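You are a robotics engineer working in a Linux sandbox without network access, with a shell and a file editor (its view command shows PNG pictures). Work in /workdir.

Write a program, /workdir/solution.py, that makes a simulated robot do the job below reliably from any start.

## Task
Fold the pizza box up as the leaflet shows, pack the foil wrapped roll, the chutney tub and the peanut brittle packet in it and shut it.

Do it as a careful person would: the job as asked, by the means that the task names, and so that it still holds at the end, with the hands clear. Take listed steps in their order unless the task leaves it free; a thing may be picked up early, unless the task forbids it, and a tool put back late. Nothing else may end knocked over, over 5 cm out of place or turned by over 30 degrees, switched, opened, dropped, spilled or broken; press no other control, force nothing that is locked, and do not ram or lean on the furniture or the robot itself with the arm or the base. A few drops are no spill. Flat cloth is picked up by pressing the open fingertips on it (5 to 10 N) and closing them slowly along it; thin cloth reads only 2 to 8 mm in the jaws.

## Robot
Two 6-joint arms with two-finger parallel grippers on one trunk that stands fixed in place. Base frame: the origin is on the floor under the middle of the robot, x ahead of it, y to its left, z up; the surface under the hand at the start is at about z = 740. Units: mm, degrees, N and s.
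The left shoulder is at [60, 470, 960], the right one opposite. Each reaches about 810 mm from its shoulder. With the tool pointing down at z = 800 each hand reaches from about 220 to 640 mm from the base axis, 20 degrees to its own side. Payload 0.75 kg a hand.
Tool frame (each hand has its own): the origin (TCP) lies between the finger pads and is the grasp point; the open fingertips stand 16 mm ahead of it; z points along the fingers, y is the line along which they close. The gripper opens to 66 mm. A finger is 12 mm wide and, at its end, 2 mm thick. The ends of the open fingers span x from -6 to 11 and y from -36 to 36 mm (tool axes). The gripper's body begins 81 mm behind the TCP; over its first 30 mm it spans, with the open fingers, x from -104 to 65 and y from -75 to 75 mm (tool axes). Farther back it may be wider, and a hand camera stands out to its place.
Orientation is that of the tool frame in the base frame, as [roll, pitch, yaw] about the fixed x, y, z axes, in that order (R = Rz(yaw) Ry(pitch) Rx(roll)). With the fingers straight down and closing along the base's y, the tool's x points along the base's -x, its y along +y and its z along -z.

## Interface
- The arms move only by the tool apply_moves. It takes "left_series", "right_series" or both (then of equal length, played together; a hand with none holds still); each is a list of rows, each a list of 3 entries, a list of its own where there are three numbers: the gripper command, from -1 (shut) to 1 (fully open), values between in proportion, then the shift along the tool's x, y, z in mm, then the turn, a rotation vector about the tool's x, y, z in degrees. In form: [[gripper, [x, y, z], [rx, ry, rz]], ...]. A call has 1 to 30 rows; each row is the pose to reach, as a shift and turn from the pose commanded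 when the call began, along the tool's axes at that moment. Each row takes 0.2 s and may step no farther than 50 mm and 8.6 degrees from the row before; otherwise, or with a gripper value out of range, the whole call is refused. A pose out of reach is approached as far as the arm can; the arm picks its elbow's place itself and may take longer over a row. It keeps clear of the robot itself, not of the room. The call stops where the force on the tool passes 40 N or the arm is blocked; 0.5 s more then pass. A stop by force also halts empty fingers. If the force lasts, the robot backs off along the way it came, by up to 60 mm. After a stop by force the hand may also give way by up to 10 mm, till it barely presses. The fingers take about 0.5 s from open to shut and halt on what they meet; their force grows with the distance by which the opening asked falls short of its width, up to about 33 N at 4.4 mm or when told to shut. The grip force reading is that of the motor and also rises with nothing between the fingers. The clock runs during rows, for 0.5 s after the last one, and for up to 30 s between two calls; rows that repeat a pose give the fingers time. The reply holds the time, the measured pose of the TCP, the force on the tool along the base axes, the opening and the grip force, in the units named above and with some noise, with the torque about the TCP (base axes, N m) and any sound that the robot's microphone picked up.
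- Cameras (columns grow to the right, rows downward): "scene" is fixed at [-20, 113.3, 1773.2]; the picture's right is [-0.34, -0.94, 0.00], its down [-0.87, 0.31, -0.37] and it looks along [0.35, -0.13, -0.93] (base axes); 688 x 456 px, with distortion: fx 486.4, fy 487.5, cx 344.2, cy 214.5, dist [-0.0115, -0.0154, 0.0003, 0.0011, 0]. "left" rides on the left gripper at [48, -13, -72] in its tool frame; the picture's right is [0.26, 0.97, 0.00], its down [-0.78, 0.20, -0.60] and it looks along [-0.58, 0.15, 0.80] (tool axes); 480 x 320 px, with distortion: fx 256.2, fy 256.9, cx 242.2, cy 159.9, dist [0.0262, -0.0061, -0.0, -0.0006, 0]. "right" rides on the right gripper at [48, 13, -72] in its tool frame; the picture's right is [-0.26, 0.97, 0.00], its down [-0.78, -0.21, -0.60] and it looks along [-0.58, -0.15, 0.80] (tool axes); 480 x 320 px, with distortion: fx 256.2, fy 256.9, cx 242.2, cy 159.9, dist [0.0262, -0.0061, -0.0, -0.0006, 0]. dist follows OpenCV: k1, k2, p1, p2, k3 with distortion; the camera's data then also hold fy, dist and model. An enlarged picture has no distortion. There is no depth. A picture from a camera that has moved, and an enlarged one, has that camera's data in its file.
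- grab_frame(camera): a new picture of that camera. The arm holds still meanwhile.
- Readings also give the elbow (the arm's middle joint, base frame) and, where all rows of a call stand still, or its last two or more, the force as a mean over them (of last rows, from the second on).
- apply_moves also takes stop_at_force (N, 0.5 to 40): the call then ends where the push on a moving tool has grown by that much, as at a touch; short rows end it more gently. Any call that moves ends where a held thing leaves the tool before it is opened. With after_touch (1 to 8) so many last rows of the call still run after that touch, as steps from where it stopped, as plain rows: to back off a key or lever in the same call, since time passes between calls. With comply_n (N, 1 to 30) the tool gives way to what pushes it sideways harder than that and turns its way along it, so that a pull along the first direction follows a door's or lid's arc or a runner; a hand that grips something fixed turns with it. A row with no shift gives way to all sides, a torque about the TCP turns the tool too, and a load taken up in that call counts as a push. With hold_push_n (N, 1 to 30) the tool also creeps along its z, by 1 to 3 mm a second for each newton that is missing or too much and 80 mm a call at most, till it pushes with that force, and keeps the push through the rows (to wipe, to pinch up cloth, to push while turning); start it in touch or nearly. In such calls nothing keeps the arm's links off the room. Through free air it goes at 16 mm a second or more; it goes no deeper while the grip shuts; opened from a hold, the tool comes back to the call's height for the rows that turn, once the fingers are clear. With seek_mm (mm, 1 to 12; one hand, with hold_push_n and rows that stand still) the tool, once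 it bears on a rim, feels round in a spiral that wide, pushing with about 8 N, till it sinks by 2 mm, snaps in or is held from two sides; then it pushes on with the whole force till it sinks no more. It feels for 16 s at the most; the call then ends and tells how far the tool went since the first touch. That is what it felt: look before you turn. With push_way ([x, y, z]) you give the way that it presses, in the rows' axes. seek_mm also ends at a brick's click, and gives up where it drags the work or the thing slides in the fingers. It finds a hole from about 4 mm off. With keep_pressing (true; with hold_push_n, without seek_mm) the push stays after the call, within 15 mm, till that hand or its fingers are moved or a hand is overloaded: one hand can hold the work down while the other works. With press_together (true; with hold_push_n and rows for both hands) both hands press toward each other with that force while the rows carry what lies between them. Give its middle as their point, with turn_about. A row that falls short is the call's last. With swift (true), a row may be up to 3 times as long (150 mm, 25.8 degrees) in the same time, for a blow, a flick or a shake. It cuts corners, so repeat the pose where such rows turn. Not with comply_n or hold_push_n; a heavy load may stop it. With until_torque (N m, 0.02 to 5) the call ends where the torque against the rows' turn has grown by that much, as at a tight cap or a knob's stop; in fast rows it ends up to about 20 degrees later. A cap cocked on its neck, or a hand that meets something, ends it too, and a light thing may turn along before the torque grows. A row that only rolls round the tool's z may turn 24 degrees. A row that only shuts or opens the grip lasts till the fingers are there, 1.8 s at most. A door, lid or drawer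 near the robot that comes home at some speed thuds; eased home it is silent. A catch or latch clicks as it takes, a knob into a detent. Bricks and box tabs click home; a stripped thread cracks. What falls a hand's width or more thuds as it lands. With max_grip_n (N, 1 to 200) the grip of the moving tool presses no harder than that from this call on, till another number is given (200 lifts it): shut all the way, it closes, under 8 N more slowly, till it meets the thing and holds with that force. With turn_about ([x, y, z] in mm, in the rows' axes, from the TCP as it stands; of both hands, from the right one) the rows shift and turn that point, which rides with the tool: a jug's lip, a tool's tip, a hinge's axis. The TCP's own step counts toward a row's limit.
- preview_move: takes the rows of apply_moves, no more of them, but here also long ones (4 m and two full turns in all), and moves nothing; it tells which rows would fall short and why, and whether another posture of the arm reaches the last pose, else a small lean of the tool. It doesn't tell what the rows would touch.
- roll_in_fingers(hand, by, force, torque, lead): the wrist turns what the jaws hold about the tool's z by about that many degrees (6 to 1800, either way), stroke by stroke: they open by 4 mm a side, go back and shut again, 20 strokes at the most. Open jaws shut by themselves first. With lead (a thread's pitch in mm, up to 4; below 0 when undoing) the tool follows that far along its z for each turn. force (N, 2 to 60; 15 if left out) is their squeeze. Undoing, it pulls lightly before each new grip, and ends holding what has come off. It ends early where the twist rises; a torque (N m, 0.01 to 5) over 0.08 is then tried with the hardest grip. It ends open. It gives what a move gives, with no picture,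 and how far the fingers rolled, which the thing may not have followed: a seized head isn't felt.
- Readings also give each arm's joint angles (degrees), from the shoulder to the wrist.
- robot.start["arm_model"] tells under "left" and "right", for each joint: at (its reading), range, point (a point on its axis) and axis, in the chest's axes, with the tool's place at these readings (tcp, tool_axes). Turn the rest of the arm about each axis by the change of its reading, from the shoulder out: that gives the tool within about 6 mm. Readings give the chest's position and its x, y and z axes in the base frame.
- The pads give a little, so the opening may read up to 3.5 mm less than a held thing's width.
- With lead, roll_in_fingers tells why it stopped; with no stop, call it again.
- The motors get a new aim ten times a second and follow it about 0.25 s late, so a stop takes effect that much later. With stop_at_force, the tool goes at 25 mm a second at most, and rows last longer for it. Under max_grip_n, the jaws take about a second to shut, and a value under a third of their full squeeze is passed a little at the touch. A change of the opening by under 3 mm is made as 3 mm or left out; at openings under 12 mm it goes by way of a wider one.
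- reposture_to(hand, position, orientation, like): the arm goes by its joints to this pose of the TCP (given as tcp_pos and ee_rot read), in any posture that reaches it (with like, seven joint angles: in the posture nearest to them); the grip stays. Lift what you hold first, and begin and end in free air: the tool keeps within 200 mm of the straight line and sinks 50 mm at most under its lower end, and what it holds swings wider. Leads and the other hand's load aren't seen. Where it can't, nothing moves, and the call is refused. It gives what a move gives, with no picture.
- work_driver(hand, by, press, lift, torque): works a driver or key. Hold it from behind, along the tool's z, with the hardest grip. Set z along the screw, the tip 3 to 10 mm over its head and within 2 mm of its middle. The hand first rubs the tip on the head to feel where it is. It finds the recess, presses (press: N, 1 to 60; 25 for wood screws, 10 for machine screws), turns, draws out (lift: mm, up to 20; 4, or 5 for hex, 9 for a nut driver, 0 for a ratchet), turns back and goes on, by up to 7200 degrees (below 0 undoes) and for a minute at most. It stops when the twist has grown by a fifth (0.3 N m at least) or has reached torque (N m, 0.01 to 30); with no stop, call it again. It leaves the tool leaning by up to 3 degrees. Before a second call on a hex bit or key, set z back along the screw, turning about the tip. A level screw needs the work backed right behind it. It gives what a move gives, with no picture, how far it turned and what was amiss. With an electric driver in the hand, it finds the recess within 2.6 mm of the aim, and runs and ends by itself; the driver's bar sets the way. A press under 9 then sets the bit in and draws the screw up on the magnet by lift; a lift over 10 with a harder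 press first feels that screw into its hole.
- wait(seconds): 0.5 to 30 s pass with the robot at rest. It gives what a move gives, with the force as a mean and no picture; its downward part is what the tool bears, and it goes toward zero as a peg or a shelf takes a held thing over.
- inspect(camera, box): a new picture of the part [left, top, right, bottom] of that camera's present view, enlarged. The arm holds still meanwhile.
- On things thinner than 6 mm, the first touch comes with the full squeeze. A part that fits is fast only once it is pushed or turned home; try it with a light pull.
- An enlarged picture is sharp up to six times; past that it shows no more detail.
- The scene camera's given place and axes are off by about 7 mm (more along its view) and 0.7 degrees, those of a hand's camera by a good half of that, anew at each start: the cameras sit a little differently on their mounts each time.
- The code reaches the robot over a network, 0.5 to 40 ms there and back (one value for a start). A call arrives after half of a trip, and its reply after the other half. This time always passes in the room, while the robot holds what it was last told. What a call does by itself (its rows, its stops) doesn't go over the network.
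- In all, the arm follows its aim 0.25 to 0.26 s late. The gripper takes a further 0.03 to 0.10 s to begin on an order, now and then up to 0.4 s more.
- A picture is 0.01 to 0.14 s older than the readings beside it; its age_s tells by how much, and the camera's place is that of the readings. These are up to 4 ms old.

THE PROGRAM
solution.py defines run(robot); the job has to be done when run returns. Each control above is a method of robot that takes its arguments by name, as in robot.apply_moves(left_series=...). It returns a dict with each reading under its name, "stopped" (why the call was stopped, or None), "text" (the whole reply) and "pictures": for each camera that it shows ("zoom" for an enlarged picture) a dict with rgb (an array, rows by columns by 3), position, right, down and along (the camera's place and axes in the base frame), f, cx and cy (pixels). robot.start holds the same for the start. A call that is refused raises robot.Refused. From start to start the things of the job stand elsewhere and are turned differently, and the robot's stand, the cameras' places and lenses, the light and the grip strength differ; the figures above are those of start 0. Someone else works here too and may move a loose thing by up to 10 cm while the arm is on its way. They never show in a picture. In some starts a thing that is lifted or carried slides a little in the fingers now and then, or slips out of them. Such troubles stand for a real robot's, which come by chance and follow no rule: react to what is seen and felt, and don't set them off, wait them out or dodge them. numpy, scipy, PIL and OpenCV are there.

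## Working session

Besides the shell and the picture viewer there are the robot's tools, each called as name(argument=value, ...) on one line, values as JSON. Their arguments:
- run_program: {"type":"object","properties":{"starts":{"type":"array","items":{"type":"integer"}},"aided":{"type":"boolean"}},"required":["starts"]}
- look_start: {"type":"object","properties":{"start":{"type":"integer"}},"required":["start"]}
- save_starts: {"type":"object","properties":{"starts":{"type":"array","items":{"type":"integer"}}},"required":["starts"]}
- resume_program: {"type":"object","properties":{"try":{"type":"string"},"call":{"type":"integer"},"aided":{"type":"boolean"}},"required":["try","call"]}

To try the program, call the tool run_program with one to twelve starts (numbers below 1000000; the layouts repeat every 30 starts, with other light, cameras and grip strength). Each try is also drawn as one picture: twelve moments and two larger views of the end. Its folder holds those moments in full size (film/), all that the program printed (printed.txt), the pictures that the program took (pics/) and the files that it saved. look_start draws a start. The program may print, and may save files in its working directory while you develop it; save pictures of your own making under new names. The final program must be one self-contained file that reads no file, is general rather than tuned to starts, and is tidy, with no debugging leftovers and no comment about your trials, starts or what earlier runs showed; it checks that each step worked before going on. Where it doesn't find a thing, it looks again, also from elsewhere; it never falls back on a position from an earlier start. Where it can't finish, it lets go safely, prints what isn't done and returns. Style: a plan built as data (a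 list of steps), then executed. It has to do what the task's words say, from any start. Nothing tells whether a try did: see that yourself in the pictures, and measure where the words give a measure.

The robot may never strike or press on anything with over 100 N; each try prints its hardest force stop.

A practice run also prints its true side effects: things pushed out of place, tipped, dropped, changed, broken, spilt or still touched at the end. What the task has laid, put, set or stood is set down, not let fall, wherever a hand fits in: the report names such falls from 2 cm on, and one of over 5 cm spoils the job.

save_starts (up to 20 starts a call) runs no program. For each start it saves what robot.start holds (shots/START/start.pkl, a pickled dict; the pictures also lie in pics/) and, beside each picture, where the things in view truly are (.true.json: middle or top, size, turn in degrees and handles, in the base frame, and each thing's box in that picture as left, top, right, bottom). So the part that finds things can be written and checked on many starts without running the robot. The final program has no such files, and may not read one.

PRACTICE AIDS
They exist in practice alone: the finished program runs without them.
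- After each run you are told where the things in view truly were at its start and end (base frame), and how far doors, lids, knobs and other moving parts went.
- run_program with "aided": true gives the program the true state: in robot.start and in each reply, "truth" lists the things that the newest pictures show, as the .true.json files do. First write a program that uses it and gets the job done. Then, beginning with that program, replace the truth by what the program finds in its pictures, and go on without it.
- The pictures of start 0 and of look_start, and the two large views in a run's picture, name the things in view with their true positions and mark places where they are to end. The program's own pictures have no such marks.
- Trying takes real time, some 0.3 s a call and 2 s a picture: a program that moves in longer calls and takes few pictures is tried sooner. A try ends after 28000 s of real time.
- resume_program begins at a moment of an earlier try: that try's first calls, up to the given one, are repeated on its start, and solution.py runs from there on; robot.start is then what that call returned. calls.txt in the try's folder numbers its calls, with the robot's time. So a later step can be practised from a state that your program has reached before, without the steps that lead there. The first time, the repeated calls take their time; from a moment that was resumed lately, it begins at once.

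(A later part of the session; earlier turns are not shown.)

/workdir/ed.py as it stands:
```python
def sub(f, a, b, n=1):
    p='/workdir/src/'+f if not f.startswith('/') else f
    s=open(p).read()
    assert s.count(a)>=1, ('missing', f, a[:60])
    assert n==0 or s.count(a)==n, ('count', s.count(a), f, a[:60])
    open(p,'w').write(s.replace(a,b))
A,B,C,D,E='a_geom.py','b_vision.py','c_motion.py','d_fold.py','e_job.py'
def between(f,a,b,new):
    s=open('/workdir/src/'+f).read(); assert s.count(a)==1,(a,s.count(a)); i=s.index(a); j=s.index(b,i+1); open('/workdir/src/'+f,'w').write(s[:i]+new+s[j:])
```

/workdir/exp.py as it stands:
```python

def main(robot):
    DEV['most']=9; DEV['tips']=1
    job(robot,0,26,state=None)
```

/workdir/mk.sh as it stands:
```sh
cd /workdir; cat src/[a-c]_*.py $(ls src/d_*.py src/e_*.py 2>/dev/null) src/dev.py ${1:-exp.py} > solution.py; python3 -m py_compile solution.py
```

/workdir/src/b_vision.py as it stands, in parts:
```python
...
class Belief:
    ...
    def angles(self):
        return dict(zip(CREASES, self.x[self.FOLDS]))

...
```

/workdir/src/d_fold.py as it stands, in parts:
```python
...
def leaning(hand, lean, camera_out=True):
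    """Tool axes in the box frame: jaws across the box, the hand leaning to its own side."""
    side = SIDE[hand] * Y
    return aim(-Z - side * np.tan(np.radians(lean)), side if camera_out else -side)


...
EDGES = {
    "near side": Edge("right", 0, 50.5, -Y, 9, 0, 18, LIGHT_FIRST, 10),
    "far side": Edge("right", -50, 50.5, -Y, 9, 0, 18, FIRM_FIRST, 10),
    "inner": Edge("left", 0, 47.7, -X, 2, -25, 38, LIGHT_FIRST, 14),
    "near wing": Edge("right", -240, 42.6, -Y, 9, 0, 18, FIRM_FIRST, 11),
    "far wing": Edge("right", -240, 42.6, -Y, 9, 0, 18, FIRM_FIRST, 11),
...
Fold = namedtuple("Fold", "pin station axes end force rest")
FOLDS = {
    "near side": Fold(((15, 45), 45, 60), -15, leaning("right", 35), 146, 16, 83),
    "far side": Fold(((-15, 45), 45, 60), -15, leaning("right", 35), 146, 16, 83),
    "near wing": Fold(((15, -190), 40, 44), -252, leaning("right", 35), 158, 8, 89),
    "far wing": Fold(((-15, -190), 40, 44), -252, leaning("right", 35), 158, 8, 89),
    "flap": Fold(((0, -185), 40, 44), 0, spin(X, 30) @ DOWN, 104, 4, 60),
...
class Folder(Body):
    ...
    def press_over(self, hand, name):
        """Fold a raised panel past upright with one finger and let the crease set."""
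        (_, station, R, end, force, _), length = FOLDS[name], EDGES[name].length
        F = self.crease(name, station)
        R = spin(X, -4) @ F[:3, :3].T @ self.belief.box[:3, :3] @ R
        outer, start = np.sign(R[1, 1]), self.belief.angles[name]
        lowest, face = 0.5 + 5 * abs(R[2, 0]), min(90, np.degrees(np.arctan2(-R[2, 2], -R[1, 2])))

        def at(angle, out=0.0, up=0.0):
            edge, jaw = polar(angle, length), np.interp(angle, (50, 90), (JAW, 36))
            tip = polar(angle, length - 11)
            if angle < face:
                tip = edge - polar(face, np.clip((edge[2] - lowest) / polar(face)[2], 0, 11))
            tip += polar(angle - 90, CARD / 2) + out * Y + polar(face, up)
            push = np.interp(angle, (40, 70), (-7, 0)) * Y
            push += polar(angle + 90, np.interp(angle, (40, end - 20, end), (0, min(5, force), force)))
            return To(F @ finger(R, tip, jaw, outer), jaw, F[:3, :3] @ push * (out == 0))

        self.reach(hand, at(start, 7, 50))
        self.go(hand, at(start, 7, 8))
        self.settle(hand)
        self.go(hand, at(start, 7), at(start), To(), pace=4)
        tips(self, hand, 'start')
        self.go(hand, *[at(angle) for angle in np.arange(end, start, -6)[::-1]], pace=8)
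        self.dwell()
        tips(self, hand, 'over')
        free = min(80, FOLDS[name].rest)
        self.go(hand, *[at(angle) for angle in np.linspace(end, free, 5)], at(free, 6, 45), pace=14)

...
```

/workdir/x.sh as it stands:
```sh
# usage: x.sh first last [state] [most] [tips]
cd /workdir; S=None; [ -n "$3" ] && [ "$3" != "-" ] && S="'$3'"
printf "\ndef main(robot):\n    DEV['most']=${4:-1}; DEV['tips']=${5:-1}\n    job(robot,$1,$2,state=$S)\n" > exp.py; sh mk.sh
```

```bash
cd /workdir && for d in runs/124_start* runs/123_start* runs/119_start*; do echo "$d"; awk '/== 17\./,/== 19\./' $d/log.txt | grep -A1 " over r" | grep -v "^--" | cut -c1-170; done
```

```text
runs/124_start150
476 over r -53,-248,13 -16,-248,15 e -4,4,-2 w 37.3 2.1 | 384,64,742 1 t0 nw=163 
486 look 99/93 87/82 87/82 99/81 377,61,0 e-7,-2,-1 inner=90/92 nw=97
548 over r 18,-255,18 54,-255,16 e 6,-3,1 w 36.3 2.3 | 376,60,742 -4 t0 fw=150 
558 look 99/95 87/72 86/71 99/95 369,58,-5 e-7,-2,-1 fw=89
runs/124_start151
512 over r -53,-249,16 -16,-249,19 e -4,3,2 w 36.9 1.2 | 387,64,742 0 t0 nw=154 
522 look 99/94 87/82 87/82 99/82 388,66,-0 e1,2,-0 nw=91
591 over r 15,-253,18 52,-254,15 e 3,-1,1 w 37.6 2.2 | 356,54,742 -4 t0 fw=153 
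601 look 99/92 86/72 86/71 99/92 357,55,-4 e1,1,-0 fw=91
runs/124_start152
523 over r -53,-249,13 -16,-249,15 e -4,3,-1 w 37.1 1.5 | 384,60,742 0 t0 nw=158 
533 look 96/88 84/78 84/78 96/75 376,62,1 e-8,2,1 top=90/86 inner=90/93 nw=93
579 over r 17,-254,19 53,-254,17 e 5,-2,2 w 35.7 1.3 | 378,56,742 -3 t0 fw=147 
589 look 99/90 86/70 86/70 99/90 99/90 370,59,-3 e-8,3,0 fw=87
runs/124_start153
597 over r -53,-248,13 -17,-248,16 e -5,4,-1 w 35.9 1.6 | 392,67,742 1 t0 nw=161 
607 look 99/88 87/79 87/79 99/77 387,62,0 e-5,-4,-1 nw=96
669 over r 16,-254,19 52,-254,17 e 4,-2,2 w 36.1 1.3 | 387,65,742 -3 t0 fw=152 
679 look 99/85 86/65 86/65 99/85 382,60,-3 e-5,-4,-0 fw=91
runs/124_start154
689 over r -50,-249,16 -15,-249,18 e -2,3,1 w 35.5 1.3 | 381,59,742 0 t0 nw=156 
699 look 99/85 86/83 86/83 99/85 382,64,1 e1,5,1 nw=89
800 over r 16,-255,17 52,-255,15 e 4,-3,1 w 36.1 1.9 | fw=155 
810 look 98/92 94/72 94/71 94/72 372,57,-0 e3,4,1 fw=93
runs/124_start155
624 over r -51,-247,15 -15,-247,17 e -3,5,0 w 36.1 1.8 | nw=158 
634 look 97/95 85/83 85/83 97/82 390,65,-1 e3,-1,0 nw=94
691 over r 16,-254,17 53,-254,15 e 4,-2,1 w 37.2 2.3 | 382,64,742 -5 t0 fw=154 
701 look 95/92 84/72 84/72 84/72 84/72 96/92 96/92 385,62,-5 e3,-1,-0 fw=92
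runs/124_start156
595 over r -51,-248,17 -15,-248,19 e -3,4,2 w 36.3 1.6 | nw=157 
605 look 99/95 87/84 87/84 99/83 387,66,0 e2,0,0 nw=93
648 over r 17,-254,19 52,-254,17 e 4,-2,2 w 35.2 1.5 | 382,63,742 -3 t0 fw=150 
658 look 99/95 87/76 87/76 99/96 384,63,-3 e2,0,0 fw=89
runs/124_start157
555 over r -52,-249,13 -16,-249,16 e -4,3,-1 w 36.7 1.5 | nw=160 
565 look 96/93 85/83 85/82 96/81 387,62,-1 e3,-3,-0 nw=95
633 over r 15,-255,17 51,-255,15 e 3,-3,1 w 35.9 2.2 | fw=157 
643 look 97/95 85/74 85/74 97/95 369,56,-0 e3,-2,-0 fw=94
runs/124_start158
533 over r -50,-250,16 -13,-250,18 e -1,2,1 w 36.8 1.1 | 385,64,741 0 t0 nw=157 
543 look 98/96 87/83 87/83 98/84 384,61,-0 e-1,-2,-0 nw=93
588 over r 17,-256,19 53,-256,17 e 4,-4,2 w 36.0 2.1 | 385,61,742 -4 t0 fw=152 
598 look 98/91 87/73 87/73 98/91 385,58,-5 e0,-3,-1 fw=90
runs/124_start159
505 over r -52,-248,16 -15,-248,19 e -3,4,2 w 37.3 1.5 | 385,65,742 0 t0 nw=153 
515 look 98/97 86/85 86/85 98/85 383,65,0 e-2,1,0 nw=90
575 over r 18,-253,17 53,-253,15 e 5,-1,0 w 35.8 1.9 | 376,63,742 -4 t0 fw=155 
585 look 97/98 86/76 86/75 98/98 375,62,-4 e-1,1,0 fw=93
runs/124_start160
549 over r -52,-247,14 -15,-247,16 e -3,5,-1 w 37.8 1.8 | nw=160 
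559 look 99/96 88/87 88/86 91/85 376,61,1 e5,-3,-0 nw=95
620 over r 17,-254,20 53,-254,18 e 5,-2,3 w 35.5 1.9 | 366,65,742 -3 t0 fw=151 
630 look 91/94 80/74 80/74 91/94 371,62,-4 e5,-2,-1 fw=89
runs/124_start161
520 over r -50,-250,15 -13,-250,17 e -1,2,1 w 36.4 1.4 | 375,61,742 1 t0 nw=158 
530 look 97/96 86/85 86/85 97/83 378,61,1 e3,0,-0 nw=93
588 over r 16,-255,17 54,-255,15 e 5,-3,0 w 37.1 1.7 | 372,61,742 -5 t0 fw=154 
598 look 95/96 86/77 86/76 95/96 375,59,-4 e3,-1,-0 top=90/88 inner=90/91 fw=91
runs/123_start138
592 over r -53,-248,14 -18,-248,16 e -5,4,-1 w 35.7 1.9 | nw=161 
605 look 99/95 87/84 87/84 100/82 377,62,1 e3,-4,-0 nw=95
681 over r 16,-254,19 53,-254,16 e 4,-2,2 w 36.8 1.4 | fw=153 
694 look 96/94 85/72 85/72 85/72 346,56,-3 e3,-4,-0 fw=91
runs/123_start144
583 over r -53,-249,14 -17,-249,16 e -5,3,-1 w 36.4 2.0 | 373,66,742 1 t0 nw=160 
596 look 100/92 89/86 88/86 100/83 376,62,0 e3,-4,-1 nw=95
738 over r 18,-254,19 55,-254,17 e 6,-2,3 w 36.7 1.8 | 359,58,742 -4 t0 fw=146 
750 look 99/93 89/70 89/71 99/93 362,54,-5 e3,-4,-1 fw=87
runs/123_start146
616 over r -52,-248,14 -15,-248,16 e -3,4,-1 w 36.7 1.7 | 371,65,742 0 t0 nw=159 
626 look 96/95 86/86 86/85 94/84 377,63,0 e5,-1,0 nw=94
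669 over r 17,-255,18 54,-256,16 e 5,-4,1 w 36.4 1.1 | 370,61,742 -4 t0 fw=150 
679 look 98/95 86/74 86/74 86/74 86/74 98/95 98/95 375,59,-4 e5,-1,0 fw=89
runs/123_start149
546 over r -53,-248,14 -17,-248,16 e -5,4,-1 w 36.2 1.8 | 369,60,742 0 t0 nw=157 
556 look 98/96 86/85 86/85 98/85 377,60,-0 e8,0,-0 nw=93
613 over r 16,-255,17 53,-255,15 e 4,-3,0 w 37.3 1.4 | 366,59,742 -4 t0 fw=156 
623 look 98/95 85/77 85/77 98/96 374,59,-4 e8,0,0 fw=94
runs/119_start113
493 over r -52,-249,14 -15,-248,17 e -3,4,0 w 36.6 2.1 | 386,66,742 1 t0 nw=159 
503 look 97/93 86/84 86/84 97/82 384,64,1 e-2,-1,0 nw=94
552 over r 15,-254,19 51,-254,16 e 3,-2,2 w 36.1 1.7 | 369,56,742 -2 t0 fw=153 
562 look 96/94 83/73 83/74 96/94 367,54,-2 e-2,-2,-0 fw=91
runs/119_start128
495 over r -51,-249,15 -14,-249,17 e -2,3,0 w 37.1 1.6 | 385,66,742 0 t0 nw=160 
505 look 98/96 87/82 87/82 98/83 384,62,-0 e-1,-3,-0 nw=94
546 over r 15,-254,17 51,-254,15 e 3,-2,0 w 36.4 2.3 | 381,62,742 -2 t0 fw=159 
556 look 98/93 87/74 87/73 98/94 380,59,-2 e-1,-3,-0 fw=95
runs/119_start130
510 over r -52,-248,14 -14,-248,16 e -3,4,-1 w 37.4 1.7 | 371,63,742 1 t0 nw=160 
520 look 98/89 87/79 87/79 98/78 376,61,0 e5,-2,-1 nw=95
580 over r 17,-255,17 52,-255,15 e 4,-3,0 w 35.9 1.5 | 366,61,742 -4 t0 fw=155 
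590 look 93/87 85/68 85/68 93/87 371,59,-5 e5,-2,-1 inner=90/92 fw=93
runs/119_start131
600 over r -53,-247,13 -16,-247,15 e -4,5,-2 w 37.6 1.8 | 377,62,742 0 t0 nw=161 
612 look 100/98 87/85 87/86 100/85 378,62,-0 e1,0,-0 nw=95
672 over r 16,-256,20 53,-256,17 e 4,-4,3 w 37.4 2.1 | 374,62,742 -5 t0 fw=149 
684 look 98/98 87/78 87/78 98/98 375,62,-5 e1,0,0 fw=89
runs/119_start134
533 over r -51,-249,15 -15,-249,17 e -3,3,1 w 36.1 1.4 | 382,60,742 -1 t0 nw=159 
543 look 98/96 87/86 98/85 98/86 377,61,-0 e-6,2,1 nw=94
585 over r 20,-254,19 56,-255,17 e 7,-2,2 w 36.1 1.3 | 379,57,742 -3 t0 fw=148 
595 look 98/97 89/76 85/76 98/97 373,59,-3 e-6,2,0 fw=88
runs/119_start137
549 over r -52,-248,13 -17,-248,15 e -4,4,-1 w 35.6 2.2 | 386,68,742 0 t0 nw=159 
559 look 99/94 88/82 99/82 99/82 385,67,0 e-1,0,0 nw=94
629 over r 16,-253,17 52,-253,15 e 3,-1,1 w 36.0 2.0 | fw=158 
639 look 99/95 86/75 86/75 99/95 370,55,-0 e0,0,-0 fw=94
```

```bash
cd /workdir && cat > tmp/e1.py <<'EOF'
from ed import *
sub(D, '''leaning("right", 35), 158, 8, 89),
    "far wing": Fold(((-15, -190), 40, 44), -252, leaning("right", 35), 158, 8, 89),''',
'''leaning("right", 35), 158, 8, 93),
    "far wing": Fold(((-15, -190), 40, 44), -252, leaning("right", 35), 159, 10, 93),''')
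sub(D, '''        """Fold a raised panel past upright with one finger and let the crease set."""
        (_, station, R, end, force, _), length = FOLDS[name], EDGES[name].length
''', '''        """Fold a raised panel past upright with one finger and let the crease set. One that has been folded
        already, but has sprung back too far, is pressed harder."""
        (_, station, R, end, force, rest), length = FOLDS[name], EDGES[name].length
''')
sub(D, '''        outer, start = np.sign(R[1, 1]), self.belief.angles[name]
''', '''        outer, start = np.sign(R[1, 1]), self.belief.angles[name]
        force += 3 * (start > rest - 20)
''')
sub(D, "        free = min(80, FOLDS[name].rest)\n", "        free = min(80, rest)\n")
EOF
PYTHONPATH=. python3 tmp/e1.py && sh x.sh 18 18 130_start182/s19 9 1
```

```text
(no output)
```

resume_program(try="130_start182", call=675, aided=true)

```text
start 182: the program ran to its end; ended at 1500 s after 21 calls; force stops 0; side effects: none; picture: runs/131_start182/film.png
truly, at the start (base frame, mm): pizza box middle [301.0, -276.0, 741.0], turned 173.0 degrees; foil wrapped roll middle [419.0, 8.0, 752.0], turned -118.0 degrees; pizza box inside top [301.0, -278.0, 743.0], turned 173.0 degrees; chutney tub middle [257.0, 2.0, 752.0], turned -86.0 degrees; peanut brittle packet middle [300.0, 86.0, 749.0], turned 60.0 degrees; pizza box left back ear middle [395.0, -400.0, 741.0], turned to 0.0 degrees (shut 90.0, open 0.0); pizza box left side middle [408.0, -289.0, 741.0], turned to -0.0 degrees (shut 90.0, open 0.0); pizza box back wall middle [288.0, -388.0, 741.0], turned to -0.0 degrees (shut 90.0, open 0.0); pizza box left lid wing middle [372.0, -509.0, 741.0], turned to 0.0 degrees (shut 90.0, open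 0.0); pizza box lid middle [276.0, -494.0, 741.0], turned to 0.0 degrees (shut 90.0, open 0.0); pizza box inner wall middle [321.0, -108.0, 741.0], turned to -0.0 degrees (shut 90.0, open 0.0); pizza box wall top middle [317.0, -136.0, 741.0], turned to -0.0 degrees (shut 90.0, open 0.0); pizza box right back ear middle [182.0, -375.0, 741.0], turned to 0.0 degrees (shut 90.0, open 0.0); pizza box left front ear middle [420.0, -177.0, 741.0], turned to -0.0 degrees (shut 90.0, open 0.0); leaflet middle [686.0, -363.0, 873.0], turned -97.0 degrees; pizza box front wall middle [314.0, -165.0, 741.0], turned to -0.0 degrees (shut 90.0, open 0.0)
truly, at the end (base frame, mm): pizza box middle [376.0, 55.0, 742.0], turned 175.0 degrees; foil wrapped roll middle [422.0, 204.0, 752.0], turned 180.0 degrees; pizza box inside top [376.0, 53.0, 743.0], turned 175.0 degrees; chutney tub middle [281.0, 215.0, 752.0], turned -86.0 degrees; peanut brittle packet middle [365.0, 284.0, 749.0], turned 90.0 degrees; pizza box lid flap middle [346.0, -265.0, 742.0], turned to 0.3 degrees (shut 90.0, open 0.0); pizza box wall top middle [384.0, 138.0, 792.0], turned to 90.8 degrees (shut 90.0, open 0.0); pizza box front wall middle [384.0, 141.0, 767.0], turned to 89.4 degrees (shut 90.0, open 0.0); pizza box inner wall middle [384.0, 134.0, 767.0], turned to 88.4 degrees (shut 90.0, open 0.0)
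truly, parts that move: pizza box left back ear turns from 90 (shut) to 0 (open) degrees: 0 at the start, -10.2 to 146.3 on the way, 81.4 at the end; pizza box left side turns from 90 (shut) to 0 (open) degrees: -0 at the start, -0 to 139.5 on the way, 89.5 at the end; pizza box back wall turns from 90 (shut) to 0 (open) degrees: -0 at the start, -1.1 to 0.7 on the way, -0 at the end; pizza box left lid wing turns from 90 (shut) to 0 (open) degrees: 0 at the start, 0 to 163.3 on the way, 96.8 at the end; pizza box lid turns from 90 (shut) to 0 (open) degrees: 0 at the start, -0.2 to 0.2 on the way, 0 at the end; pizza box inner wall turns from 90 (shut) to 0 (open) degrees: -0 at the start, -0 to 140.7 on the way, 88.4 at the end; pizza box wall top turns from 90 (shut) to 0 (open) degrees: -0 at the start, -1 to 94.6 on the way, 90.8 at the end; pizza box right back ear turns from 90 (shut) to 0 (open) degrees: 0 at the start, -15.8 to 144.8 on the way, 80.1 at the end
```

```bash
cd /workdir && sh x.sh 0 26 - 9 1
```

```text
(no output)
```

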